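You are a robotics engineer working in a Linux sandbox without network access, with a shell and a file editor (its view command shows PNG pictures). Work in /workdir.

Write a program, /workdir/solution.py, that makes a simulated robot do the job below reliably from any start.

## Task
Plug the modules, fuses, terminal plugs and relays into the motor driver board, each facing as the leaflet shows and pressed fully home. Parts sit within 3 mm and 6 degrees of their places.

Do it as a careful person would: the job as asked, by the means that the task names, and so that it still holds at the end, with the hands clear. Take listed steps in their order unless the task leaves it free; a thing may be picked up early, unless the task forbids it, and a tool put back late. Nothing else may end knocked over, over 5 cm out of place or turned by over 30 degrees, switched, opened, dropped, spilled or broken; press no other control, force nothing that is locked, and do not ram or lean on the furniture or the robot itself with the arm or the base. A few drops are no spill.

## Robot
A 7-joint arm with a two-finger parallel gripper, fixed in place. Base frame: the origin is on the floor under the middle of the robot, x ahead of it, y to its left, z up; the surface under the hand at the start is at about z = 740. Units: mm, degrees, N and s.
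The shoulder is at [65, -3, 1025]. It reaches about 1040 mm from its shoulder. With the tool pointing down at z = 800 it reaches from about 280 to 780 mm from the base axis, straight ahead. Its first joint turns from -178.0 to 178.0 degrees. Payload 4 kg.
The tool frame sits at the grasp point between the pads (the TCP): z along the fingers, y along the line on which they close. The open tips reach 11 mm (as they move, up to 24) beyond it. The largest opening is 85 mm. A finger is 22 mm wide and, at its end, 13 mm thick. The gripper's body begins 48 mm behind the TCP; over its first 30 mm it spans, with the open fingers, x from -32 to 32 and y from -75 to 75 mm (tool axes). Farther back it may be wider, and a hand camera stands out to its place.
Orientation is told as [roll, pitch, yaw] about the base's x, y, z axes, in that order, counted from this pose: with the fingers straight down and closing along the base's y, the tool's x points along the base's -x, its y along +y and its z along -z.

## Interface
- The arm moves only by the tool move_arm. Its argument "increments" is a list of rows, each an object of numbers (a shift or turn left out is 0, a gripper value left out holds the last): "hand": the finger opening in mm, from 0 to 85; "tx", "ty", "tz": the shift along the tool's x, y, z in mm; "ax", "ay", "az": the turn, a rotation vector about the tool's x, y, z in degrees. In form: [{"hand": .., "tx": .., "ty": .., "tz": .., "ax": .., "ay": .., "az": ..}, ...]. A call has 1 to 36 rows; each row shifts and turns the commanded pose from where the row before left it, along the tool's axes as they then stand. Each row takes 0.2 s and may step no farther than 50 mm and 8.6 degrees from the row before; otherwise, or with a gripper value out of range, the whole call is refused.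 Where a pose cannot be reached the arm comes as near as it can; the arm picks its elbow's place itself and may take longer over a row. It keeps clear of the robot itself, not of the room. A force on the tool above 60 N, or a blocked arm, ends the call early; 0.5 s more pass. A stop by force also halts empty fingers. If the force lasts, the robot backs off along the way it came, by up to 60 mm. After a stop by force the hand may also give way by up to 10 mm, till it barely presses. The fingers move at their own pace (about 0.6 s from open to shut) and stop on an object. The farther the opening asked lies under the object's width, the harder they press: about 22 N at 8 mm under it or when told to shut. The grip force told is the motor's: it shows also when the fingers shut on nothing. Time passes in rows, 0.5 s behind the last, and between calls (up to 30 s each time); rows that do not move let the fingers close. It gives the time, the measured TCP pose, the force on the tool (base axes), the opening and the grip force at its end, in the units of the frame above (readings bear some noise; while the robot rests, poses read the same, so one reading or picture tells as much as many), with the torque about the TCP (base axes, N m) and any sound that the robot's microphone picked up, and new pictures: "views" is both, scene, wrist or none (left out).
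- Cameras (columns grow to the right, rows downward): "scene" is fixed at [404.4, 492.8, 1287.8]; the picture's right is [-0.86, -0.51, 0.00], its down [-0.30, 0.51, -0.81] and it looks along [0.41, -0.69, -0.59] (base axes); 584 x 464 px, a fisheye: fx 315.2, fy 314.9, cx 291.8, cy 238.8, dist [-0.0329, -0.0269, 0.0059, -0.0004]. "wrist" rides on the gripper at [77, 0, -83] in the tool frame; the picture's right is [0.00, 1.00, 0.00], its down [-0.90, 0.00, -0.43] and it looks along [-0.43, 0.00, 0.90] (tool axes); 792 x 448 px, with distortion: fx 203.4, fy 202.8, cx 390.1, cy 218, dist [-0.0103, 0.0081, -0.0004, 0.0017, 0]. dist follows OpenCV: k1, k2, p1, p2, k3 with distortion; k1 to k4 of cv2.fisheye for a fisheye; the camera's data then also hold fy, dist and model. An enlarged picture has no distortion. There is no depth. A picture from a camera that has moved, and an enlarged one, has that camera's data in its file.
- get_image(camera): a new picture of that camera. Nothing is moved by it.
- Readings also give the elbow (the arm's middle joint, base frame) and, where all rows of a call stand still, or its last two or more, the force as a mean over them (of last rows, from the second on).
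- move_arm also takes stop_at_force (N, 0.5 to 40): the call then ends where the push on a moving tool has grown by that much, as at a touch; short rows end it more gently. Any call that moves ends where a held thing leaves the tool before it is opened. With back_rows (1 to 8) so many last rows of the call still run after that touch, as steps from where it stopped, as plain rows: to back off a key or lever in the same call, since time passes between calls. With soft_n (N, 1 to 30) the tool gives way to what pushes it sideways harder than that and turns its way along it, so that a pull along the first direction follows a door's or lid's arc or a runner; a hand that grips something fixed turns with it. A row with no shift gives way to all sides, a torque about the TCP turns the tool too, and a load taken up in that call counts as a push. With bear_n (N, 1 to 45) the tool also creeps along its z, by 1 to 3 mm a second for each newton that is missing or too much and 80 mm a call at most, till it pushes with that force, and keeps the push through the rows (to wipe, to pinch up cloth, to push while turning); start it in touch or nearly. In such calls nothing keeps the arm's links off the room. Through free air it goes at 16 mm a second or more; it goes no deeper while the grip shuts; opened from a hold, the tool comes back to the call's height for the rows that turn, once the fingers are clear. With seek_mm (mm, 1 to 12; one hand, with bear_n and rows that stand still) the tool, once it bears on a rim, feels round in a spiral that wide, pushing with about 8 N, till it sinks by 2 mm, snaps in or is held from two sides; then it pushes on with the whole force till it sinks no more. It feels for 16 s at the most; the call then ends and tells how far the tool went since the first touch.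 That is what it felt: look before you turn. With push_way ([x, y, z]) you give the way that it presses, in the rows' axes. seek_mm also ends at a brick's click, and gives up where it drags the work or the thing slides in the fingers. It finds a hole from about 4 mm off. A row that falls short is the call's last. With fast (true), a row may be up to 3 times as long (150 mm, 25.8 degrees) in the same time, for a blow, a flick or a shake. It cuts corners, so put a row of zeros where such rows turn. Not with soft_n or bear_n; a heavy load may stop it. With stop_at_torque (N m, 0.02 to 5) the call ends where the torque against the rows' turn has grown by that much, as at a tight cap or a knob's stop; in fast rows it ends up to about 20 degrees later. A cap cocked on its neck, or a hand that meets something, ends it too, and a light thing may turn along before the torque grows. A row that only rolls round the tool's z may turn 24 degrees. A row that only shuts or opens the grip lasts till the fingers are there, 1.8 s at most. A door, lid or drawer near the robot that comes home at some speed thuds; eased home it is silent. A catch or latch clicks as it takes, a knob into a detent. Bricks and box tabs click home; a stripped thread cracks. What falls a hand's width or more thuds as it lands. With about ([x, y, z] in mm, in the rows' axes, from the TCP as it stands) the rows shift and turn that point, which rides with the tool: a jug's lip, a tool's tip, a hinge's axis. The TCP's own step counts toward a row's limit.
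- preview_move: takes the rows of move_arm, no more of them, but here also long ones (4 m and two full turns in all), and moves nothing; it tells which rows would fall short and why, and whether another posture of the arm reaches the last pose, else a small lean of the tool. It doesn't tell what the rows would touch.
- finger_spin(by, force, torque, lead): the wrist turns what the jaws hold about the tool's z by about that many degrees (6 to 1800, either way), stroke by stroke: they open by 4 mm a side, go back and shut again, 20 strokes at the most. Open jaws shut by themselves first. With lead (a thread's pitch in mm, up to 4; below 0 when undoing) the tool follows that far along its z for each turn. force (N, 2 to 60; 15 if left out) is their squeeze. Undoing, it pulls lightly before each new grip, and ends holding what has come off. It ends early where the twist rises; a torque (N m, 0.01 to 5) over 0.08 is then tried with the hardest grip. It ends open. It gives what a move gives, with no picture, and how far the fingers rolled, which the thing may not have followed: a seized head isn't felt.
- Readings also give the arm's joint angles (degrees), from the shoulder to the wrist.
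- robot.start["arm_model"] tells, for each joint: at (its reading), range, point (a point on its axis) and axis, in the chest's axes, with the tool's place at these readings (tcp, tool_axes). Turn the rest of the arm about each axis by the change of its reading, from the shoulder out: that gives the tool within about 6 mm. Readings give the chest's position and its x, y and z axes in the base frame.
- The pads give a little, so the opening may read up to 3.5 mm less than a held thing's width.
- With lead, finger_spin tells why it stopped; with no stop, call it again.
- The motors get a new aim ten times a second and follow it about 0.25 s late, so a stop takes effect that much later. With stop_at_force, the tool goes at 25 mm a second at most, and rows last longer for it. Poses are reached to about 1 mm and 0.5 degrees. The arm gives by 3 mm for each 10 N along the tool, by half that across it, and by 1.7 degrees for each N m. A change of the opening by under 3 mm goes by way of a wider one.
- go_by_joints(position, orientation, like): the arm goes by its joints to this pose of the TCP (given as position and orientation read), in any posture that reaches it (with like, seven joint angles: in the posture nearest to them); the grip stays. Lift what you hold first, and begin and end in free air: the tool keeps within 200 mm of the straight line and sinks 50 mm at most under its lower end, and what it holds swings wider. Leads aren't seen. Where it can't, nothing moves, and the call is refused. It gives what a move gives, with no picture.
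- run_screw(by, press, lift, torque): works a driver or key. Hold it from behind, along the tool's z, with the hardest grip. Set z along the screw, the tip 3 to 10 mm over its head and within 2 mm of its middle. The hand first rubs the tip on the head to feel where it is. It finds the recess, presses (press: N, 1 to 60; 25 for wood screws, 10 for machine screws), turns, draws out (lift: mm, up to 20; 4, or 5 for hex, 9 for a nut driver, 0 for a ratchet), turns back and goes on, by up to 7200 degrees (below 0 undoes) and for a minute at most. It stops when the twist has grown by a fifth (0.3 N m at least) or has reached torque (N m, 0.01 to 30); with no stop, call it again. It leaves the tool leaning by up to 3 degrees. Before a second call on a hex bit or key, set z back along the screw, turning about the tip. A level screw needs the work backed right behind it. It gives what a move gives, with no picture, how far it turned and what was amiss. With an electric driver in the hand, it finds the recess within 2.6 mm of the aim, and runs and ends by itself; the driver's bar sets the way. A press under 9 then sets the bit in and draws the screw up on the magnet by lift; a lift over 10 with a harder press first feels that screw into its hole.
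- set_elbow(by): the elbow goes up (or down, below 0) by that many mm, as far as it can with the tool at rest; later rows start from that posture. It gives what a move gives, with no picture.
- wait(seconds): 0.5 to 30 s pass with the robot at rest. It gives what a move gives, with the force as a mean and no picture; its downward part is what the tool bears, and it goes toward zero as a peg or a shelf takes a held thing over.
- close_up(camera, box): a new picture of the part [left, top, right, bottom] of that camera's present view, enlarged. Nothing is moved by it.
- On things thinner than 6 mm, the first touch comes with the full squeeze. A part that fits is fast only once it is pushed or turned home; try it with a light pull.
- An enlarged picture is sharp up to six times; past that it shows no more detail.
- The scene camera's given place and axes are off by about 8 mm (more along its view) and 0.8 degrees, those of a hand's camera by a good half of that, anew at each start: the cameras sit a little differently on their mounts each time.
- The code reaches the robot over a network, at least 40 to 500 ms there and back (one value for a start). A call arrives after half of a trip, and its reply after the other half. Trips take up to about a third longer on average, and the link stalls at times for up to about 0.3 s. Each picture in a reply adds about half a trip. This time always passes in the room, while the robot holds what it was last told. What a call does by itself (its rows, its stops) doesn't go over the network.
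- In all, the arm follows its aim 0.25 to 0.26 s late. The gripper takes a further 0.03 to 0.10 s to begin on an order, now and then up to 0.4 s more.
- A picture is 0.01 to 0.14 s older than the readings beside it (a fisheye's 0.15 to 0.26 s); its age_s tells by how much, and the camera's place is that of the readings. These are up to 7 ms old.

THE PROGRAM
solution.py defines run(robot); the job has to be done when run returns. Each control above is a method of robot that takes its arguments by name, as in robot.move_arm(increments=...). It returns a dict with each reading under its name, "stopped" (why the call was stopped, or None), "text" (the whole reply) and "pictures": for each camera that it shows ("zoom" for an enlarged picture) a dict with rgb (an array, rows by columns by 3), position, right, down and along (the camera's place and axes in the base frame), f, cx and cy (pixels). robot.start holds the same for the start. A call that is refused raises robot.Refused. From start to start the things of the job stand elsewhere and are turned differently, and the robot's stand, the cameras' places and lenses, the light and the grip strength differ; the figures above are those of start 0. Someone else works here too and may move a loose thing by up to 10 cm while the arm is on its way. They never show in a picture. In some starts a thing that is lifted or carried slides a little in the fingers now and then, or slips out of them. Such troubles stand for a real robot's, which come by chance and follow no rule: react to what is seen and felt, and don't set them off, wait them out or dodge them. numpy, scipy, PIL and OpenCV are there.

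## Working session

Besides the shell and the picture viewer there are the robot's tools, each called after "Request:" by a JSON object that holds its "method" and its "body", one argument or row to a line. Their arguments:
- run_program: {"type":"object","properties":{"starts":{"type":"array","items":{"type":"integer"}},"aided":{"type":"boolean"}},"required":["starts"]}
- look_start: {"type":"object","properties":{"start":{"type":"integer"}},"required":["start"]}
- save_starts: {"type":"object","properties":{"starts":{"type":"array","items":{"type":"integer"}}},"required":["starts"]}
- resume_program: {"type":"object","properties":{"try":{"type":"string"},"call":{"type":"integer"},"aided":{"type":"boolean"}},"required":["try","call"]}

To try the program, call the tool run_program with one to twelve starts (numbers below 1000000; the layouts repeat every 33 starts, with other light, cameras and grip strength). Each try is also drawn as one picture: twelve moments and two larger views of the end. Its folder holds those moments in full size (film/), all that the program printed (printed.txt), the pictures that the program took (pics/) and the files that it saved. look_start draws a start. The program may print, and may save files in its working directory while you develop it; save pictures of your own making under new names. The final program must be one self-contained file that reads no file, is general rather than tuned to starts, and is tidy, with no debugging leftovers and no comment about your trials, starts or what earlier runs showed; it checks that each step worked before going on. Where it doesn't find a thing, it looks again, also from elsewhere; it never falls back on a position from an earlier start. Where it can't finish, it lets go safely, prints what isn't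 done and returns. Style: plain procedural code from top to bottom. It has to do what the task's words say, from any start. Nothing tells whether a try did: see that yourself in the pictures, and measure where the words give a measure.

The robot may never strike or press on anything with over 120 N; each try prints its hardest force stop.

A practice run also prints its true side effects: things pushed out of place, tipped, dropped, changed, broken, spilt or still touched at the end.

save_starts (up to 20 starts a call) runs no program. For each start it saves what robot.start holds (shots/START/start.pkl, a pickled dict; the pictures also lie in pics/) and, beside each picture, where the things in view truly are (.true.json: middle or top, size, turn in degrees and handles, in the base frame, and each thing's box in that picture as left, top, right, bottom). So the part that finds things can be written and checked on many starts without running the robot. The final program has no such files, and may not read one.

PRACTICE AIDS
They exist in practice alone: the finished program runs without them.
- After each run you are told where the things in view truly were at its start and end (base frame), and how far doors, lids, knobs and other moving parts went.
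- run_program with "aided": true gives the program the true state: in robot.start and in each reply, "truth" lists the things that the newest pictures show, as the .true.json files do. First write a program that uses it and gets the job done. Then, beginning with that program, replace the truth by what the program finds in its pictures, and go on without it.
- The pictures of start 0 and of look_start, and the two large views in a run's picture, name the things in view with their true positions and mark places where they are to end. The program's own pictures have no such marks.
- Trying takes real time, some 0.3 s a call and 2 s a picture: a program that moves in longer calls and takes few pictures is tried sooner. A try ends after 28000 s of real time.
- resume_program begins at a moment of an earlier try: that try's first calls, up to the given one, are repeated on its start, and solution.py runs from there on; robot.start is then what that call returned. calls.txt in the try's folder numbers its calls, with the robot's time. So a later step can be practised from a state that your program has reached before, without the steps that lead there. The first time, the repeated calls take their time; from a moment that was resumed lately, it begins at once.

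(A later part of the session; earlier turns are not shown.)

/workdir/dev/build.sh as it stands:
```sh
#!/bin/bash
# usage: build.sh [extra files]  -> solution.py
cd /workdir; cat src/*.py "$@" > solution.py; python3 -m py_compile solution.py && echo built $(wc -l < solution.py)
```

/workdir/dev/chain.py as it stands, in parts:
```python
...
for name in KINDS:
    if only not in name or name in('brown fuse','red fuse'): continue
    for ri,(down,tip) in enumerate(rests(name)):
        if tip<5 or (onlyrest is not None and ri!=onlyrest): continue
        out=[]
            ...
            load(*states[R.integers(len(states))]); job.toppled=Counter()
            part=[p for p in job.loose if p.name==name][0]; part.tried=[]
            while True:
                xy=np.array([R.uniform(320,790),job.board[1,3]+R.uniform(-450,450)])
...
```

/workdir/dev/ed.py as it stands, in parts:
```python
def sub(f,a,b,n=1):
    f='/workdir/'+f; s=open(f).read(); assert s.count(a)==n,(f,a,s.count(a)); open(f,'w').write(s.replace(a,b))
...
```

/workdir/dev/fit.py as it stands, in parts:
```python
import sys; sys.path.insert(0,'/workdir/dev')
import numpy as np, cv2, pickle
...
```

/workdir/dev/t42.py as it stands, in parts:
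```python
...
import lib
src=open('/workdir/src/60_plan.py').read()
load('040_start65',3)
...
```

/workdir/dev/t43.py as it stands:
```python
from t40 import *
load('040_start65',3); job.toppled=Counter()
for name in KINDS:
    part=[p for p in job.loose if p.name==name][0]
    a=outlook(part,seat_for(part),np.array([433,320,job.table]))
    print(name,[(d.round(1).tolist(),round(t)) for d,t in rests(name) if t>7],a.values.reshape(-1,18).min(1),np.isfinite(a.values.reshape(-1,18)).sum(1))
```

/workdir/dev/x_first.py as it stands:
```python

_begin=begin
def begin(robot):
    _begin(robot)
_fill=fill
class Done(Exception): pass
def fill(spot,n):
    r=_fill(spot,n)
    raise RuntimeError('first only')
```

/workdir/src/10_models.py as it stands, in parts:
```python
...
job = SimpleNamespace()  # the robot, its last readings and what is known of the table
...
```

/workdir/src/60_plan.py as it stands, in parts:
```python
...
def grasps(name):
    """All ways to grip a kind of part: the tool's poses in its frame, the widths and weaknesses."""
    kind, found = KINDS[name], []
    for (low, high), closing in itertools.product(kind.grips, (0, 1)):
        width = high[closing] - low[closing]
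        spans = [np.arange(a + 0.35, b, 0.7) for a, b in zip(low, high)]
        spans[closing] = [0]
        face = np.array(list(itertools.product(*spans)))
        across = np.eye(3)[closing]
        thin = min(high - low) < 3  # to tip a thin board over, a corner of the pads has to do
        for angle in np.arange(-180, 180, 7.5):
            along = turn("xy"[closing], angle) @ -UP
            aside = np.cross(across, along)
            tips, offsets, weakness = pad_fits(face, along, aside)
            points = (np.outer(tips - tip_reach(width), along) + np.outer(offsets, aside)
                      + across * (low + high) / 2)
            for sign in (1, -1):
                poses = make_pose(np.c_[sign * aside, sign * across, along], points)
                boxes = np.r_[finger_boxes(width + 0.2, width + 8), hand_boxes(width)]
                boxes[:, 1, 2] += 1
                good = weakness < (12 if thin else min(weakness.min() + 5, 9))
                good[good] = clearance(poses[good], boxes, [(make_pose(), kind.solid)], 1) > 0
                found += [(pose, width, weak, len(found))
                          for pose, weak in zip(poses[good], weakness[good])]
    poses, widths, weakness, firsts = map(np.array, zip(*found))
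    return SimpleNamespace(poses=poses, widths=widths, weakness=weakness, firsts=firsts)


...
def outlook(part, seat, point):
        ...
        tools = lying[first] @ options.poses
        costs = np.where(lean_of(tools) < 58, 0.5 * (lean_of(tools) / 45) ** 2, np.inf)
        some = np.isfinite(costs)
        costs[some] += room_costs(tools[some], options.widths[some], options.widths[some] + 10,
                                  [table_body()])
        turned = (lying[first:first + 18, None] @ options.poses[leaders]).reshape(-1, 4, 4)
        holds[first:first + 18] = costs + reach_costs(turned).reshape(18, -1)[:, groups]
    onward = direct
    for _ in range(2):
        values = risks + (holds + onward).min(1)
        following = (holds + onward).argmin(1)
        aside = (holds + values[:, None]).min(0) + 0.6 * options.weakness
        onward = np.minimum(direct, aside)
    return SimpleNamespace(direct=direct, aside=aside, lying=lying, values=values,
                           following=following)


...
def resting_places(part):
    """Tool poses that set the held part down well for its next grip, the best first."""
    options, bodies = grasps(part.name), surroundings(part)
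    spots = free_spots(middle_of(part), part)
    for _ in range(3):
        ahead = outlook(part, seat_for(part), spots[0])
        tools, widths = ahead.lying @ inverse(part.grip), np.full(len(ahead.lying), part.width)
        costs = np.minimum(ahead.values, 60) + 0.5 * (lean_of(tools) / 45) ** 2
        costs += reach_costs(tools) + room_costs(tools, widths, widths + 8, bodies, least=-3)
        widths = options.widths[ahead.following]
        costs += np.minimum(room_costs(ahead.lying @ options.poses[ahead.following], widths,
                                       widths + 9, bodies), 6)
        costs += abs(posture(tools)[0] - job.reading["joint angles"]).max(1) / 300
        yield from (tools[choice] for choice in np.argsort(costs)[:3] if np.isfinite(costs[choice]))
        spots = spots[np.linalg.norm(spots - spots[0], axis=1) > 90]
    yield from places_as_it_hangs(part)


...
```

```bash
cd /workdir && cat > /tmp/e2.py <<'EOF'
import sys; sys.path.insert(0,'/workdir/dev')
from ed import *
sub('src/60_plan.py','(12 if thin','(11 if thin')
sub('src/60_plan.py','''    for _ in range(2):
        values = risks''','''    for _ in range(3):
        values = risks''')
EOF
python3 /tmp/e2.py; export OMP_NUM_THREADS=1; python3 dev/t43.py | sed 's/\[(.*)\]//' ; dev/build.sh dev/trace.py dev/x_first.py
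```

```text
processor module  [22.33 14.24  5.16 10.84] [18 18 18 18]
display module  [ 9.86 11.04  4.6  16.41  7.81  9.85] [18 18 18 18 18 18]
stepper driver  [23.48 14.19  5.17 18.57 12.4  12.02] [18 18 18 18 18 18]
grey fuse  [  inf 11.28   inf 11.32   inf] [ 0 18  0 18  0]
brown fuse  [  inf 12.12   inf 12.12   inf] [ 0 18  0 18  0]
red fuse  [  inf 10.58   inf 10.69   inf] [ 0 18  0 18  0]
narrow plug  [ 9.74 10.27  7.68  7.02 18.55 10.46  9.74] [18 18 18 18 18 18 18]
wide plug  [ 9.8  12.44  7.56  6.31 16.71  9.55  9.33] [18 18 18 18 18 18 18]
relay  [ 7.01 10.03  4.71 12.95  6.9   8.26] [18 18 18 18 18 18]
built 2534
```

Request:
{"method": "run_program", "body": {
  "starts": [32,65,9,42],
  "aided": true
}}

```text
start 32: the program ran to its end; ended at 645 s after 310 calls; force stops 0; side effects: none; picture: runs/041_start32/film.png
truly, at the start (base frame, mm): plug-in relay middle [644.0, 252.0, 765.0], turned 98.0 degrees; plug-in relay middle [406.0, 434.0, 761.0], turned 138.0 degrees; plug-in relay middle [744.0, -188.0, 761.0], turned 141.0 degrees; stepper driver middle [447.0, 148.0, 751.0], turned -142.0 degrees; stepper driver middle [645.0, 395.0, 755.0], turned 103.0 degrees; stepper driver middle [510.0, -154.0, 747.0], turned 93.0 degrees; wide terminal plug middle [465.0, 209.0, 750.0], turned 149.0 degrees; wide terminal plug middle [396.0, -31.0, 750.0], turned 11.0 degrees; wide terminal plug middle [611.0, -197.0, 754.0], turned 152.0 degrees; display module middle [771.0, -118.0, 749.0], turned 107.0 degrees; processor module middle [727.0, 263.0, 746.0], turned -114.0 degrees; narrow terminal plug middle [470.0, 43.0, 750.0], turned -177.0 degrees; red blade fuse middle [739.0, 406.0, 742.0], turned -50.0 degrees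; brown blade fuse middle [660.0, -320.0, 742.0], turned -56.0 degrees; grey blade fuse middle [722.0, 50.0, 744.0], turned -59.0 degrees; leaflet middle [917.0, 79.0, 873.0], turned -88.0 degrees
truly, at the end (base frame, mm): plug-in relay middle [644.0, 252.0, 765.0], turned 98.0 degrees; plug-in relay middle [466.0, 504.0, 754.0], turned 137.0 degrees; plug-in relay middle [744.0, -188.0, 761.0], turned 141.0 degrees; stepper driver middle [447.0, 148.0, 751.0], turned -142.0 degrees; stepper driver middle [645.0, 395.0, 755.0], turned 103.0 degrees; wide terminal plug middle [465.0, 209.0, 750.0], turned 149.0 degrees; wide terminal plug middle [396.0, -31.0, 750.0], turned 11.0 degrees; wide terminal plug middle [611.0, -197.0, 754.0], turned 152.0 degrees; display module middle [771.0, -118.0, 749.0], turned 107.0 degrees; processor module middle [611.0, 20.0, 763.0], turned -90.0 degrees; narrow terminal plug middle [470.0, 43.0, 750.0], turned -177.0 degrees; red blade fuse middle [739.0, 406.0, 742.0], turned -50.0 degrees; brown blade fuse middle [660.0, -320.0, 742.0], turned -56.0 degrees; grey blade fuse middle [722.0, 50.0, 744.0], turned -59.0 degrees; leaflet middle [917.0, 79.0, 873.0], turned -88.0 degrees
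CRASH

start 65: the program ran to its end; ended at 602 s after 256 calls; force stops 0; side effects: none; picture: runs/041_start65/film.png
truly, at the start (base frame, mm): plug-in relay middle [644.0, 252.0, 765.0], turned 98.0 degrees; plug-in relay middle [406.0, 434.0, 761.0], turned 138.0 degrees; plug-in relay middle [744.0, -188.0, 761.0], turned 141.0 degrees; stepper driver middle [447.0, 148.0, 751.0], turned -142.0 degrees; stepper driver middle [645.0, 395.0, 755.0], turned 103.0 degrees; stepper driver middle [510.0, -154.0, 747.0], turned 93.0 degrees; wide terminal plug middle [465.0, 209.0, 750.0], turned 149.0 degrees; wide terminal plug middle [396.0, -31.0, 750.0], turned 11.0 degrees; wide terminal plug middle [611.0, -197.0, 754.0], turned 152.0 degrees; display module middle [771.0, -118.0, 749.0], turned 107.0 degrees; processor module middle [727.0, 263.0, 746.0], turned -114.0 degrees; narrow terminal plug middle [470.0, 43.0, 750.0], turned -177.0 degrees; red blade fuse middle [739.0, 406.0, 742.0], turned -50.0 degrees; brown blade fuse middle [660.0, -320.0, 742.0], turned -56.0 degrees; grey blade fuse middle [722.0, 50.0, 744.0], turned -59.0 degrees
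truly, at the end (base frame, mm): plug-in relay middle [644.0, 252.0, 765.0], turned 98.0 degrees; plug-in relay middle [406.0, 434.0, 761.0], turned 138.0 degrees; plug-in relay middle [744.0, -188.0, 761.0], turned 141.0 degrees; stepper driver middle [447.0, 148.0, 751.0], turned -142.0 degrees; stepper driver middle [645.0, 395.0, 755.0], turned 103.0 degrees; stepper driver middle [510.0, -154.0, 747.0], turned 93.0 degrees; wide terminal plug middle [465.0, 209.0, 750.0], turned 149.0 degrees; wide terminal plug middle [396.0, -31.0, 750.0], turned 11.0 degrees; wide terminal plug middle [611.0, -197.0, 754.0], turned 152.0 degrees; display module middle [771.0, -118.0, 749.0], turned 107.0 degrees; processor module middle [611.0, 20.0, 763.0], turned -90.0 degrees; narrow terminal plug middle [470.0, 43.0, 750.0], turned -177.0 degrees; red blade fuse middle [739.0, 406.0, 742.0], turned -50.0 degrees; grey blade fuse middle [722.0, 50.0, 744.0], turned -59.0 degrees; leaflet middle [917.0, 79.0, 873.0], turned -88.0 degrees
PROCESSOR: it slipped out of the fingers
CRASH

start 9: the program ran to its end; ended at 509 s after 239 calls; force stops 0; side effects: none; picture: runs/041_start9/film.png
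truly, at the start (base frame, mm): plug-in relay middle [384.0, 103.0, 761.0], turned -103.0 degrees; plug-in relay middle [348.0, 254.0, 761.0], turned -112.0 degrees; plug-in relay middle [491.0, -181.0, 765.0], turned 100.0 degrees; stepper driver middle [692.0, 383.0, 751.0], turned 134.0 degrees; stepper driver middle [598.0, 390.0, 755.0], turned -30.0 degrees; stepper driver middle [695.0, -220.0, 751.0], turned -77.0 degrees; wide terminal plug middle [605.0, 288.0, 749.0], turned 112.0 degrees; wide terminal plug middle [368.0, -13.0, 750.0], turned 69.0 degrees; wide terminal plug middle [713.0, -154.0, 750.0], turned -87.0 degrees; display module middle [440.0, 38.0, 749.0], turned -159.0 degrees; processor module middle [454.0, 358.0, 746.0], turned -100.0 degrees; narrow terminal plug middle [456.0, 485.0, 750.0], turned 135.0 degrees; red blade fuse middle [388.0, 505.0, 742.0], turned 119.0 degrees; brown blade fuse middle [694.0, -35.0, 742.0], turned 25.0 degrees; grey blade fuse middle [663.0, 308.0, 742.0], turned -91.0 degrees; leaflet middle [862.0, 160.0, 873.0], turned -80.0 degrees
truly, at the end (base frame, mm): plug-in relay middle [384.0, 103.0, 761.0], turned -103.0 degrees; plug-in relay middle [348.0, 254.0, 761.0], turned -112.0 degrees; plug-in relay middle [491.0, -181.0, 765.0], turned 100.0 degrees; stepper driver middle [692.0, 383.0, 751.0], turned 134.0 degrees; stepper driver middle [598.0, 390.0, 755.0], turned -30.0 degrees; wide terminal plug middle [605.0, 288.0, 749.0], turned 112.0 degrees; wide terminal plug middle [368.0, -13.0, 750.0], turned 69.0 degrees; display module middle [440.0, 38.0, 749.0], turned -159.0 degrees; processor module middle [561.0, 70.0, 763.0], turned -90.0 degrees; narrow terminal plug middle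 [456.0, 485.0, 750.0], turned 135.0 degrees; red blade fuse middle [388.0, 505.0, 742.0], turned 119.0 degrees; brown blade fuse middle [694.0, -35.0, 742.0], turned 25.0 degrees; leaflet middle [862.0, 160.0, 873.0], turned -80.0 degrees
PROCESSOR: it slipped out of the fingers
CRASH

start 42: the program ran to its end; ended at 427 s after 215 calls; force stops 0; side effects: none; picture: runs/041_start42/film.png
truly, at the start (base frame, mm): plug-in relay middle [384.0, 103.0, 761.0], turned -103.0 degrees; plug-in relay middle [348.0, 254.0, 761.0], turned -112.0 degrees; plug-in relay middle [491.0, -181.0, 765.0], turned 100.0 degrees; stepper driver middle [692.0, 383.0, 751.0], turned 134.0 degrees; stepper driver middle [598.0, 390.0, 755.0], turned -30.0 degrees; stepper driver middle [695.0, -220.0, 751.0], turned -77.0 degrees; wide terminal plug middle [605.0, 288.0, 749.0], turned 112.0 degrees; wide terminal plug middle [368.0, -13.0, 750.0], turned 69.0 degrees; wide terminal plug middle [713.0, -154.0, 750.0], turned -87.0 degrees; display module middle [440.0, 38.0, 749.0], turned -159.0 degrees; processor module middle [454.0, 358.0, 746.0], turned -100.0 degrees; narrow terminal plug middle [456.0, 485.0, 750.0], turned 135.0 degrees; red blade fuse middle [388.0, 505.0, 742.0], turned 119.0 degrees; brown blade fuse middle [694.0, -35.0, 742.0], turned 25.0 degrees; grey blade fuse middle [663.0, 308.0, 742.0], turned -91.0 degrees
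truly, at the end (base frame, mm): plug-in relay middle [384.0, 103.0, 761.0], turned -103.0 degrees; plug-in relay middle [348.0, 254.0, 761.0], turned -112.0 degrees; plug-in relay middle [491.0, -181.0, 765.0], turned 100.0 degrees; stepper driver middle [598.0, 390.0, 755.0], turned -30.0 degrees; stepper driver middle [695.0, -220.0, 751.0], turned -77.0 degrees; wide terminal plug middle [368.0, -13.0, 750.0], turned 69.0 degrees; wide terminal plug middle [713.0, -154.0, 750.0], turned -87.0 degrees; display module middle [440.0, 38.0, 749.0], turned -159.0 degrees; processor module middle [561.0, 70.0, 763.0], turned -90.0 degrees; narrow terminal plug middle [456.0, 485.0, 750.0], turned 135.0 degrees; red blade fuse middle [388.0, 505.0, 742.0], turned 119.0 degrees; brown blade fuse middle [694.0, -35.0, 742.0], turned 25.0 degrees; leaflet middle [862.0, 160.0, 873.0], turned -80.0 degrees
CRASH
```

```bash
cd /workdir && for s in 32 65 9 42; do echo "#### $s"; sed -n '/=== PROC/,$p' runs/041_start$s/log.txt | grep -E "plan_|pushed|SETBACK|FOUND proc|measure_grip|FAILED|HEARD|push_in" | sed 's/processor module//; s/  */ /g' | cut -c1-150; done; grep -n "relay" runs/041_start32/log.txt | grep FOUND | cut -c1-150
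```

```text
#### 32
 346.9 plan_grip -> #1 [727.5 263.7 746.6] tilt 178 yaw -114 cost 24.8 ASIDE w18 o27 lean 5/172 tried 0
 372.3 measure_grip -> v58 agree 0.97 match 2.1 lead 54 r[ 1. -0. 0.] t[ 0.3 -0.2 -0.2] open 18.0 TRUE d[ 0.9 0. -0.2] tilt +1 yaw +0
 380.2 measure_grip -> v59 agree 0.88 match 2.3 lead -19 r[ 1. -0. 0.] t[ 0.5 -0.1 0.1] open 18.0 TRUE d[-0.5 0.6 -0.6] tilt -1 yaw +0
 439.6 inspect -> FOUND [434.7 338. 746.4] tilt 178 yaw 20 lead 33 TRUE d[ 0.7 -0. 0.4] tilt -0 yaw +0
 439.6 plan_grip -> #2 [434.7 338. 746.4] tilt 178 yaw 20 cost 19.5 ASIDE w45 o54 lean 60/120 tried 1
 479.4 measure_grip -> v65 agree 0.86 match 2.6 lead -41 r[ 0. 0. -0.] t[-0.2 -0.4 0.6] open 44.6 TRUE d[ 0.4 -0. -0.5] tilt -2 yaw +1
 487.4 measure_grip -> v66 agree 0.94 match 0.4 lead -15 r[ 0. -0. -0.] t[ 0. -0.1 0.4] open 44.6 TRUE d[ 0.1 -0.3 -0.2] tilt -1 yaw -1
 506.9 inspect -> FOUND [434.3 339.7 748.9] tilt 90 yaw 41 lead 245 TRUE d[ 0.3 -0.3 -0.1] tilt +2 yaw -1
 506.9 plan_grip -> #3 [434.3 339.7 748.9] tilt 90 yaw 41 cost 7.2 w45 o54 lean 60/30 tried 2
 541.3 measure_grip -> v70 agree 0.84 match 2.2 lead 187 r[ 1. -0. 0.] t[ 0.5 -0.2 -0.1] open 46.0 TRUE d[ 0.2 0.2 -0.2] tilt +1 yaw +0
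 550.5 measure_grip -> v71 agree 0.84 match 1.8 lead 255 r[ 1. -1. 0.] t[0.4 0.2 0.2] open 46.0 TRUE d[-0.4 -0.1 -0.2] tilt -0 yaw -0
 569.9 inspect -> FOUND [434.4 340.8 746.7] tilt 0 yaw 101 lead 463 TRUE d[ 0.4 0.8 -0.3] tilt +0 yaw -0
 569.9 plan_grip -> #4 [434.4 340.8 746.7] tilt 0 yaw 101 cost 2.7 w18 o27 lean 0/0 tried 3
 601.5 measure_grip -> v75 agree 0.77 match 1.7 lead 226 r[ 0. -0. 0.] t[-0. -0.6 0.1] open 17.9 TRUE d[ 0.2 1. -0.8] tilt +0 yaw -0
 610.4 measure_grip -> v76 agree 0.87 match 1.1 lead 342 r[-0. -0. -0.] t[ 0.5 -0. -0.1] open 17.9 TRUE d[ 0.4 0.2 -0.2] tilt -0 yaw +0
 624.6 push_in -> True snap True off [-0.5 -0.4 -0.6] | 5.7:3 4.8:7 4.6:8 4.4:12 3.0:13 2.4:15 -0.6:16
#### 65
 311.8 plan_grip -> #1 [726.9 262.8 746.5] tilt 178 yaw -114 cost 24.8 ASIDE w18 o27 lean 5/172 tried 0
 335.7 measure_grip -> v47 agree 0.73 match 0.7 lead -1 r[-1. 0. -0.] t[-0.4 -0.2 -0.7] open 18.0 TRUE d[ 0.1 -0.9 0. ] tilt +4 yaw -0
 341.6 measure_grip -> v48 agree 0.80 match 1.7 lead -11 r[-2. 0. -0.] t[-0.4 -0. -0.3] open 18.0 TRUE d[-0.6 -0.1 -1.1] tilt +3 yaw +0
 400.6 inspect -> FOUND [433.7 320.1 746.4] tilt 178 yaw -120 lead 39 TRUE d[-0.3 0.1 0.4] tilt -0 yaw -0
 400.6 plan_grip -> #2 [433.7 320.1 746.4] tilt 178 yaw -120 cost 19.5 ASIDE w45 o54 lean 60/120 tried 1
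 436.0 measure_grip -> v54 agree 0.67 match 2.5 lead 6 r[ 0. 0. -0.] t[ 0.2 -0.1 0.3] open 44.6 TRUE d[ 0.1 -0.6 -0.7] tilt -0 yaw -0
 443.7 travel SETBACK it slipped out of the fingers short 0
 444.5 note -> HEARD None STOPPED stopped in row 1: the held thing left the tool; the commanded pose is now the measured one F [-0.1, -0.1, 0.2] open 
 504.0 inspect -> FOUND [414.9 320.1 748.7] tilt 87 yaw -119 lead 26 TRUE d[-0.1 0.1 -0.3] tilt -1 yaw -0
 504.0 plan_grip -> #3 [414.9 320.1 748.7] tilt 87 yaw -119 cost 6.8 w45 o54 lean 57/30 tried 2
 546.7 measure_grip -> v63 agree 0.85 match 0.7 lead 129 r[0. 0. 0.] t[ 0.4 0.4 -0.1] open 46.3 TRUE d[ 0.5 -0. 0.4] tilt -0 yaw +0
 563.6 measure_grip -> v64 agree 0.83 match 1.9 lead 299 r[1. 1. 0.] t[0.3 0.2 0.2] open 46.3 TRUE d[0.7 0. 0.1] tilt +0 yaw -1
 577.2 push_in -> True snap True off [ 0. 0.5 -0.1] | 6.1:2 5.3:4 4.7:8 3.8:11 2.8:14 -0.1:13
#### 9
 285.5 plan_grip -> #1 [453.9 358.3 746.5] tilt 178 yaw -100 cost 22.7 ASIDE w45 o54 lean 45/135 tried 0
 306.2 measure_grip -> v47 agree 0.85 match 1.9 lead 379 r[-0. 0. -0.] t[ 0.4 -0.1 0.5] open 44.6 TRUE d[ 1. -0.4 0.1] tilt -1 yaw +1
 312.8 note -> HEARD None STOPPED stopped in row 16: the held thing left the tool; the commanded pose is now the measured on F [1.1, -0.3, 0.5] open 3
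 312.8 travel SETBACK it slipped out of the fingers short 0
 358.5 inspect -> FOUND [415.5 360.1 746.4] tilt 178 yaw -104 lead 42 TRUE d[0.5 0.1 0.4] tilt -0 yaw +0
 358.5 plan_grip -> #2 [415.5 360.1 746.4] tilt 178 yaw -104 cost 21.3 ASIDE w45 o54 lean 45/135 tried 1
 389.5 measure_grip -> v54 agree 0.84 match 2.7 lead -24 r[ 0. 1. -0.] t[ 0.3 0. -0.5] open 44.7 TRUE d[-0. 0.3 -0. ] tilt +1 yaw -0
 396.4 measure_grip -> v55 agree 0.67 match 0.1 lead 59 r[ 1. 0. -0.] t[ 0.4 0.1 -0.5] open 44.7 TRUE d[0.3 0.2 0.2] tilt -3 yaw -0
 414.1 inspect -> FOUND [375.7 369.8 748.3] tilt 87 yaw -119 lead 114 TRUE d[ 0.7 -0.2 -0.7] tilt -1 yaw -0
 414.1 plan_grip -> #3 [375.7 369.8 748.3] tilt 87 yaw -119 cost 6.9 w45 o54 lean 57/30 tried 2
 445.6 measure_grip -> v59 agree 0.85 match 1.2 lead 167 r[-0. 1. 0.] t[1.1 0.5 0.8] open 45.8 TRUE d[ 0.5 0.4 -0.6] tilt -0 yaw -0
 463.2 measure_grip -> v60 agree 0.81 match 2.1 lead 279 r[-1. 1. -0.] t[0.9 0.6 0.8] open 45.8 TRUE d[ 0. 0.4 -0. ] tilt +0 yaw +0
 474.8 push_in -> True snap True off [0.3 0.2 0.4] | 5.8:5 4.9:8 4.0:12 3.6:14 0.4:12
#### 42
 307.7 plan_grip -> #1 [453.9 358.1 746.5] tilt 178 yaw -100 cost 22.5 ASIDE w45 o54 lean 60/120 tried 0
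 329.3 measure_grip -> v47 agree 0.95 match 2.0 lead -41 r[-0. 0. 1.] t[ 0.2 -0. 0.3] open 44.7 TRUE d[ 0.1 0.1 -0.9] tilt -2 yaw -1
 336.9 measure_grip -> v48 agree 0.94 match -0.1 lead -21 r[0. 0. 1.] t[ 0.4 -0. 0.2] open 44.7 TRUE d[-0.2 0.2 -0.4] tilt -0 yaw +2
 354.6 inspect -> FOUND [377.1 371. 749.2] tilt 88 yaw -141 lead 106 TRUE d[0.1 0. 0.2] tilt +0 yaw +1
 354.6 plan_grip -> #2 [377.1 371. 749.2] tilt 88 yaw -141 cost 5.9 w45 o54 lean 58/30 tried 1
 383.8 measure_grip -> v52 agree 0.83 match 2.1 lead 270 r[-0. 1. -0.] t[-0.1 -0.3 0.4] open 46.2 TRUE d[ 0.6 -0.2 -0.6] tilt +0 yaw -0
 391.2 measure_grip -> v53 agree 0.80 match 1.7 lead 162 r[-0. 0. -0.] t[-0. -0.4 0.3] open 46.2 TRUE d[-0. -0.3 -0.4] tilt +0 yaw +1
 405.4 push_in -> True snap True off [-0.1 0.1 -0. ] | 6.0:3 5.3:6 4.8:9 3.7:13 3.0:16 -0.0:14
15:  98.2   inspect -> FOUND relay [ 744.1 -187.8  760.9] tilt 0 yaw 141 lead 828 TRUE d[ 0.1  0.2 -0.1] tilt +0 yaw -0
26: 147.2   inspect -> FOUND relay [643.6 252.7 764.6] tilt 0 yaw 98 lead 715 TRUE d[-0.4  0.7 -0.4] tilt +0 yaw -0
66: 346.9    inspect -> FOUND relay [465.9 504.  753.9] tilt 90 yaw 137 lead 147 TRUE d[-0.1  0.  -0.1] tilt +0 yaw -0
```

```bash
cd /workdir && cp -r src src_v9 && python3 - <<'EOF'
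s=open('/workdir/dev/chain.py').read()
s=s.replace("part.tried=[]\n","part.tried=[]; job.loose=[p for p in job.loose if p is part or p.name!=name]\n")
s=s.replace("if only not in name or","if not any(o in name for o in only.split(',')) or").replace("if tip<5 or","if tip<12 and name!='x' and ri!=onlyrest or 'fuse' in name and tip<30 or")
open('/workdir/dev/chain.py','w').write(s)
EOF
export OMP_NUM_THREADS=1; (nohup python3 dev/chain.py 11 10 "proc,display,fuse,relay" > /tmp/c1.txt 2>&1 &); python3 dev/chain.py 12 10 "driver,plug" > /tmp/c2.txt 2>&1; sleep 1; cat /tmp/c1.txt /tmp/c2.txt
```

```text
Still running in the background as job /tmp/bash_jobs.1000/dbd99271beb9 (pid 7477).
```

```bash
cat /tmp/c1.txt /tmp/c2.txt | sed 's/ module//; s/stepper //' | cut -c1-330; pgrep -fa chain.py | wc -l
```

```text
processor rest 1 [-0. -0.  1.] tip 36: m2(53)m3(38)P3 | m1(2)m4(53)P8 | m1(5)m4(60)P8 | m1(8)m4(53)P8 | m4(53)P7 | m4(53)P7 | m1(8)m4(60)P7 | m4(60)P7 | m1(2)m4(60)P7 | m4(60)P7
processor rest 3 [ 0.  0. -1.] tip 44: P5 | P4 | P3 | P5 | P3 | P3 | P3 | P3 | P3 | P3
display rest 1 [ 0. -1.  0.] tip 21: m1(0)m2(45)P2 | m1(0)m2(60)P2 | m2(52)P2 | m1(0)m2(53)P2 | m2(45)P2 | m2(52)P2 | m2(45)P2 | sm1(0)m2(60)P2 | m2(45)P2 | m2(37)P2
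display rest 2 [ 0.  0. -1.] tip 28: P2 | P2 | P2 | P2 | P2 | P2 | P3 | P2 | P2 | P2
display rest 3 [0. 0. 1.] tip 63: m5(52)P5 | m4(52)P5 | m5(38)P6 | m5(38)P5 | m0(45)P6 | m4(38)P5 | m4(52)P5 | m5(52)P5 | m5(38)P5 | m5(45)P5
display rest 4 [-0.  1. -0.] tip 21: P5 | P6 | P5 | P7 | P7 | P8 | m4(0)P5 | P5 | m4(8)P5 | P5
grey fuse rest 1 [ 0.  -1.  -0.1] tip 59: sP11 | m1(3)P9 | P12 | P10 | P11 | m1(48)P10 | P9 | P12 | P10 | m1(4)P7
grey fuse rest 4 [-0.   1.  -0.1] tip 59: P12 | P14 | P10 | P9 | P10 | P9 | P11 | P11 | P9 | P10
relay rest 0 [-1. -0. -0.] tip 52: P5 | P5 | P4 | P4 | P5 | P5 | P6 | P6 | P4 | P8
relay rest 1 [ 0. -1.  0.] tip 38: m1(8)m2(38)P1 | sm1(23)m2(52)P1 | m1(0)m2(38)P1 | m2(37)P1 | m2(38)P1 | m1(0)m2(37)P1 | m2(37)P1 | m2(60)P1 | m2(45)P1 | m1(23)m2(37)P1
relay rest 2 [-0. -0. -1.] tip 14: P1 | P1 | P1 | P2 | P1 | P1 | P1 | P1 | P1 | P1
relay rest 3 [-0. -0.  1.] tip 31: m4(38)P5 | m0(45)P5 | m0(38)P5 | m4(45)P5 | m4(45)P5 | m0(52)P5 | m5(38)P5 | m0(38)P5 | m4(45)P5 | m4(52)P5
relay rest 4 [ 0.  1. -0.] tip 38: m4(0)P4 | P4 | m4(15)P5 | P5 | P4 | P5 | P5 | P5 | m4(0)P4 | m4(23)P5
relay rest 5 [ 1. -0. -0.] tip 52: P6 | m5(0)P4 | m2(45)P1 | P4 | m5(15)P4 | m5(0)P5 | P6 | m5(15)P4 | P5 | P4
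driver rest 0 [-0.9 -0.   0.5] tip 34: m0(14)m3(46)m5(45)P8 | m3(8)m5(30)P9 | m3(31)m5(38)P10 | m3(16)m5(38)P9 | m0(29)m3(46)m5(60)P9 | m3(8)m4(30)P9 | m3(38)m4(45)P10 | m3(23)m5(30)m2(46)P2 | m3(8)m4(30)P10 | m0(1)m3(46)m5(38)P8
driver rest 1 [ 0.  -1.   0.2] tip 26: m1(2)m2(58)P2 | m1(17)m2(66)P2 | sm1(2)m2(66)P2 | m1(39)m2(58)P2 | m2(51)P2 | m1(2)m2(58)P2 | m1(2)m2(58)P2 | m2(51)P2 | m1(2)m2(58)P2 | sm1(9)m2(66)P2
driver rest 2 [-0. -0. -1.] tip 30: P2 | P2 | P3 | P3 | P3 | P2 | P2 | P4 | P3 | P3
driver rest 3 [-0. -0.  1.] tip 23: m5(38)P9 | m1(23)m2(66)P2 | m5(30)P9 | m4(23)P9 | m5(30)P9 | m3(23)m5(30)P11 | m5(30)m2(61)P2 | m5(38)m2(61)P2 | m4(30)P10 | m5(30)P7
driver rest 4 [-0.   1.   0.2] tip 26: P9 | P11 | m4(2)m2(51)P2 | P11 | P11 | P11 | m4(2)P9 | m4(2)P9 | m4(2)P10 | m4(2)P10
driver rest 5 [1.  0.  0.2] tip 20: m5(9)P10 | m5(1)P8 | m5(6)P9 | sm5(1)P8 | sm5(9)m2(54)P2 | P10 | P11 | P11 | m2(61)P2 | m5(1)P9
narrow plug rest 0 [-1. -0. -0.] tip 36: sm0(15)P7 | P7 | P8 | P8 | P7 | P11 | m0(0)P6 | P11 | m0(0)P7 | m0(15)P6
narrow plug rest 1 [ 0. -1.  0.] tip 27: sm1(8)P6 | P6 | P6 | m2(23)P3 | P6 | m2(22)P3 | P6 | P9 | P6 | P6
narrow plug rest 4 [-0. -0.  1.] tip 32: m1(60)P6 | m6(60)P7 | m1(38)m2(8)P4 | m1(38)P7 | m1(38)P5 | m5(38)P7 | m5(45)P8 | m1(60)P6 | m4(15)m1(38)P6 | m6(60)P8
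narrow plug rest 5 [-0.  1. -0.] tip 30: m5(0)m3(37)P3 | m3(38)P3 | P11 | P8 | P7 | m3(37)P3 | m5(0)P11 | P11 | P11 | m5(0)m3(37)P3
narrow plug rest 6 [ 1. -0.  0.] tip 36: P10 | P10 | P7 | P8 | P8 | m6(0)P7 | m6(0)P7 | m6(0)P7 | P7 | m6(0)P7
1
```

```bash
cd /workdir && pkill -f chain.py; dev/build.sh && diff solution.py solution_v8_tested.txt; awk 'length>100' solution.py | wc -l
```

```text
built 2422
1730d1729
<         thin = min(high - low) < 3  # to tip a thin board over, a corner of the pads has to do
1741c1740
<                 good = weakness < (11 if thin else min(weakness.min() + 5, 9))
---
>                 good = weakness < min(weakness.min() + 5, 9)
1837c1836
<     for _ in range(3):
---
>     for _ in range(2):
0
```

Request:
{"method": "run_program", "body": {
  "starts": [131,108,116,118]
}}

```text
start 131: the program ran to its end; ended at 1908 s after 897 calls; force stops 0; side effects: none; picture: runs/042_start131/film.png
truly, at the start (base frame, mm): plug-in relay middle [644.0, 252.0, 765.0], turned 98.0 degrees; plug-in relay middle [406.0, 434.0, 761.0], turned 138.0 degrees; plug-in relay middle [744.0, -188.0, 761.0], turned 141.0 degrees; stepper driver middle [447.0, 148.0, 751.0], turned -142.0 degrees; stepper driver middle [645.0, 395.0, 755.0], turned 103.0 degrees; stepper driver middle [510.0, -154.0, 747.0], turned 93.0 degrees; wide terminal plug middle [465.0, 209.0, 750.0], turned 149.0 degrees; wide terminal plug middle [396.0, -31.0, 750.0], turned 11.0 degrees; wide terminal plug middle [611.0, -197.0, 754.0], turned 152.0 degrees; display module middle [771.0, -118.0, 749.0], turned 107.0 degrees; processor module middle [727.0, 263.0, 746.0], turned -114.0 degrees; narrow terminal plug middle [470.0,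 43.0, 750.0], turned -177.0 degrees; red blade fuse middle [739.0, 406.0, 742.0], turned -50.0 degrees; brown blade fuse middle [660.0, -320.0, 742.0], turned -56.0 degrees; grey blade fuse middle [722.0, 50.0, 744.0], turned -59.0 degrees; leaflet middle [917.0, 79.0, 873.0], turned -88.0 degrees
truly, at the end (base frame, mm): plug-in relay middle [671.0, 180.0, 780.0], turned -90.0 degrees; plug-in relay middle [671.0, 130.0, 780.0], turned -90.0 degrees; plug-in relay middle [671.0, 80.0, 780.0], turned -90.0 degrees; stepper driver middle [611.0, 130.0, 767.0], turned -90.0 degrees; stepper driver middle [611.0, 80.0, 767.0], turned -90.0 degrees; stepper driver middle [611.0, 180.0, 767.0], turned -90.0 degrees; wide terminal plug middle [555.0, 130.0, 767.0], turned -90.0 degrees; wide terminal plug middle [555.0, 180.0, 767.0], turned -91.0 degrees; wide terminal plug middle [555.0, 80.0, 767.0], turned -90.0 degrees; display module middle [671.0, 20.0, 765.0], turned -90.0 degrees; processor module middle [611.0, 19.0, 763.0], turned -90.0 degrees; narrow terminal plug middle [555.0, 20.0, 766.0], turned -90.0 degrees; red blade fuse middle [557.0, -40.0, 767.0], turned -90.0 degrees; brown blade fuse middle [611.0, -40.0, 767.0], turned -90.0 degrees; grey blade fuse middle [671.0, -40.0, 767.0], turned 90.0 degrees; leaflet middle [917.0, 79.0, 873.0], turned -88.0 degrees
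All parts are home.

start 108: the program ran to its end; ended at 1551 s after 928 calls; force stops 0; side effects: none; picture: runs/042_start108/film.png
truly, at the start (base frame, mm): plug-in relay middle [384.0, 103.0, 761.0], turned -103.0 degrees; plug-in relay middle [348.0, 254.0, 761.0], turned -112.0 degrees; plug-in relay middle [491.0, -181.0, 765.0], turned 100.0 degrees; stepper driver middle [692.0, 383.0, 751.0], turned 134.0 degrees; stepper driver middle [598.0, 390.0, 755.0], turned -30.0 degrees; stepper driver middle [695.0, -220.0, 751.0], turned -77.0 degrees; wide terminal plug middle [605.0, 288.0, 749.0], turned 112.0 degrees; wide terminal plug middle [368.0, -13.0, 750.0], turned 69.0 degrees; wide terminal plug middle [713.0, -154.0, 750.0], turned -87.0 degrees; display module middle [440.0, 38.0, 749.0], turned -159.0 degrees; processor module middle [454.0, 358.0, 746.0], turned -100.0 degrees; narrow terminal plug middle [456.0, 485.0, 750.0], turned 135.0 degrees; red blade fuse middle [388.0, 505.0, 742.0], turned 119.0 degrees; grey blade fuse middle [663.0, 308.0, 742.0], turned -91.0 degrees
truly, at the end (base frame, mm): plug-in relay middle [621.0, 230.0, 780.0], turned -90.0 degrees; plug-in relay middle [621.0, 180.0, 780.0], turned -90.0 degrees; plug-in relay middle [621.0, 130.0, 780.0], turned -90.0 degrees; stepper driver middle [561.0, 180.0, 767.0], turned -90.0 degrees; stepper driver middle [561.0, 130.0, 767.0], turned -90.0 degrees; stepper driver middle [561.0, 230.0, 767.0], turned -90.0 degrees; wide terminal plug middle [505.0, 180.0, 767.0], turned -91.0 degrees; wide terminal plug middle [505.0, 230.0, 767.0], turned -90.0 degrees; wide terminal plug middle [505.0, 130.0, 767.0], turned -90.0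 degrees; display module middle [621.0, 70.0, 765.0], turned -90.0 degrees; processor module middle [561.0, 70.0, 763.0], turned -90.0 degrees; narrow terminal plug middle [505.0, 70.0, 766.0], turned -90.0 degrees; red blade fuse middle [507.0, 10.0, 767.0], turned -90.0 degrees; brown blade fuse middle [561.0, 10.0, 767.0], turned -90.0 degrees; grey blade fuse middle [621.0, 10.0, 768.0], turned 90.0 degrees; leaflet middle [862.0, 160.0, 873.0], turned -80.0 degrees
DRIVER 2: it slipped out of the fingers
All parts are home.

start 116: the program ran to its end; ended at 1954 s after 1011 calls; force stops 0; side effects: none; picture: runs/042_start116/film.png
truly, at the start (base frame, mm): plug-in relay middle [738.0, 222.0, 751.0], turned -173.0 degrees; plug-in relay middle [451.0, 262.0, 761.0], turned -48.0 degrees; plug-in relay middle [567.0, -77.0, 765.0], turned 114.0 degrees; stepper driver middle [418.0, 574.0, 751.0], turned 98.0 degrees; stepper driver middle [852.0, 426.0, 751.0], turned -5.0 degrees; stepper driver middle [469.0, -106.0, 751.0], turned 99.0 degrees; wide terminal plug middle [840.0, 314.0, 750.0], turned -162.0 degrees; wide terminal plug middle [622.0, 4.0, 747.0], turned -158.0 degrees; wide terminal plug middle [765.0, -129.0, 750.0], turned 172.0 degrees; display module middle [730.0, -43.0, 749.0], turned 77.0 degrees; processor module middle [759.0, 336.0, 747.0], turned 120.0 degrees; narrow terminal plug middle [470.0, 472.0, 750.0], turned 78.0 degrees; red blade fuse middle [401.0, 255.0, 742.0], turned -2.0 degrees; brown blade fuse middle [700.0, -124.0, 746.0], turned -126.0 degrees; grey blade fuse middle [588.0, 407.0, 746.0], turned -58.0 degrees
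truly, at the end (base frame, mm): plug-in relay middle [671.0, 180.0, 780.0], turned -90.0 degrees; plug-in relay middle [671.0, 280.0, 780.0], turned -90.0 degrees; plug-in relay middle [671.0, 230.0, 780.0], turned -89.0 degrees; stepper driver middle [611.0, 180.0, 767.0], turned -90.0 degrees; stepper driver middle [611.0, 230.0, 767.0], turned -90.0 degrees; stepper driver middle [611.0, 280.0, 767.0], turned -90.0 degrees; wide terminal plug middle [555.0, 230.0, 767.0], turned -90.0 degrees; wide terminal plug middle [555.0, 280.0, 766.0], turned -90.0 degrees; wide terminal plug middle [555.0, 180.0, 767.0], turned -90.0 degrees; display module middle [671.0, 120.0, 765.0], turned -90.0 degrees; processor module middle [611.0, 120.0, 763.0], turned -90.0 degrees; narrow terminal plug middle [555.0, 120.0, 766.0], turned -90.0 degrees; red blade fuse middle [557.0, 60.0, 767.0], turned -90.0 degrees; brown blade fuse middle [611.0, 60.0, 768.0], turned 90.0 degrees; grey blade fuse middle [671.0, 60.0, 768.0], turned 90.0 degrees; leaflet middle [900.0, 62.0, 873.0], turned -91.0 degrees
PROCESSOR: it slipped out of the fingers
All parts are home.

start 118: the program ran to its end; ended at 1681 s after 1009 calls; force stops 0; side effects: none; picture: runs/042_start118/film.png
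truly, at the start (base frame, mm): plug-in relay middle [634.0, 89.0, 761.0], turned 7.0 degrees; plug-in relay middle [703.0, 165.0, 754.0], turned 180.0 degrees; plug-in relay middle [740.0, -40.0, 761.0], turned 58.0 degrees; stepper driver middle [734.0, 3.0, 750.0], turned 171.0 degrees; stepper driver middle [581.0, 287.0, 755.0], turned -35.0 degrees; stepper driver middle [395.0, -326.0, 751.0], turned 110.0 degrees; wide terminal plug middle [472.0, -51.0, 750.0], turned -8.0 degrees; wide terminal plug middle [744.0, -423.0, 750.0], turned 114.0 degrees; wide terminal plug middle [462.0, -299.0, 750.0], turned -90.0 degrees; display module middle [678.0, -448.0, 749.0], turned -145.0 degrees; narrow terminal plug middle [474.0, -98.0, 750.0], turned -41.0 degrees; red blade fuse middle [765.0, 211.0, 742.0], turned 148.0 degrees; brown blade fuse middle [470.0, -162.0, 742.0], turned -88.0 degrees; grey blade fuse middle [721.0, 236.0, 742.0], turned 154.0 degrees
truly, at the end (base frame, mm): plug-in relay middle [671.0, -20.0, 780.0], turned -90.0 degrees; plug-in relay middle [671.0, -70.0, 780.0], turned -91.0 degrees; plug-in relay middle [671.0, 30.0, 780.0], turned -90.0 degrees; stepper driver middle [611.0, -20.0, 767.0], turned -90.0 degrees; stepper driver middle [611.0, 30.0, 767.0], turned -90.0 degrees; stepper driver middle [611.0, -70.0, 767.0], turned -90.0 degrees; wide terminal plug middle [555.0, -20.0, 766.0], turned -90.0 degrees; wide terminal plug middle [555.0, -70.0, 767.0], turned -90.0 degrees; wide terminal plug middle [555.0, 30.0, 767.0], turned -90.0 degrees; display module middle [671.0, -130.0, 765.0], turned -90.0 degrees; processor module middle [611.0, -131.0, 763.0], turned -90.0 degrees; narrow terminal plug middle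 [555.0, -130.0, 766.0], turned -89.0 degrees; red blade fuse middle [557.0, -190.0, 767.0], turned -90.0 degrees; brown blade fuse middle [611.0, -190.0, 768.0], turned 90.0 degrees; grey blade fuse middle [671.0, -190.0, 767.0], turned 90.0 degrees; leaflet middle [897.0, -150.0, 873.0], turned -84.0 degrees
DRIVER 1: it slipped out of the fingers
DRIVER 2: it slipped out of the fingers
All parts are home.
```

```bash
cd /workdir; cp solution.py solution_v9_plain.txt; cat runs/042_start118/printed.txt
```

```text
DRIVER 1: it slipped out of the fingers
DRIVER 2: it slipped out of the fingers
All parts are home.
```

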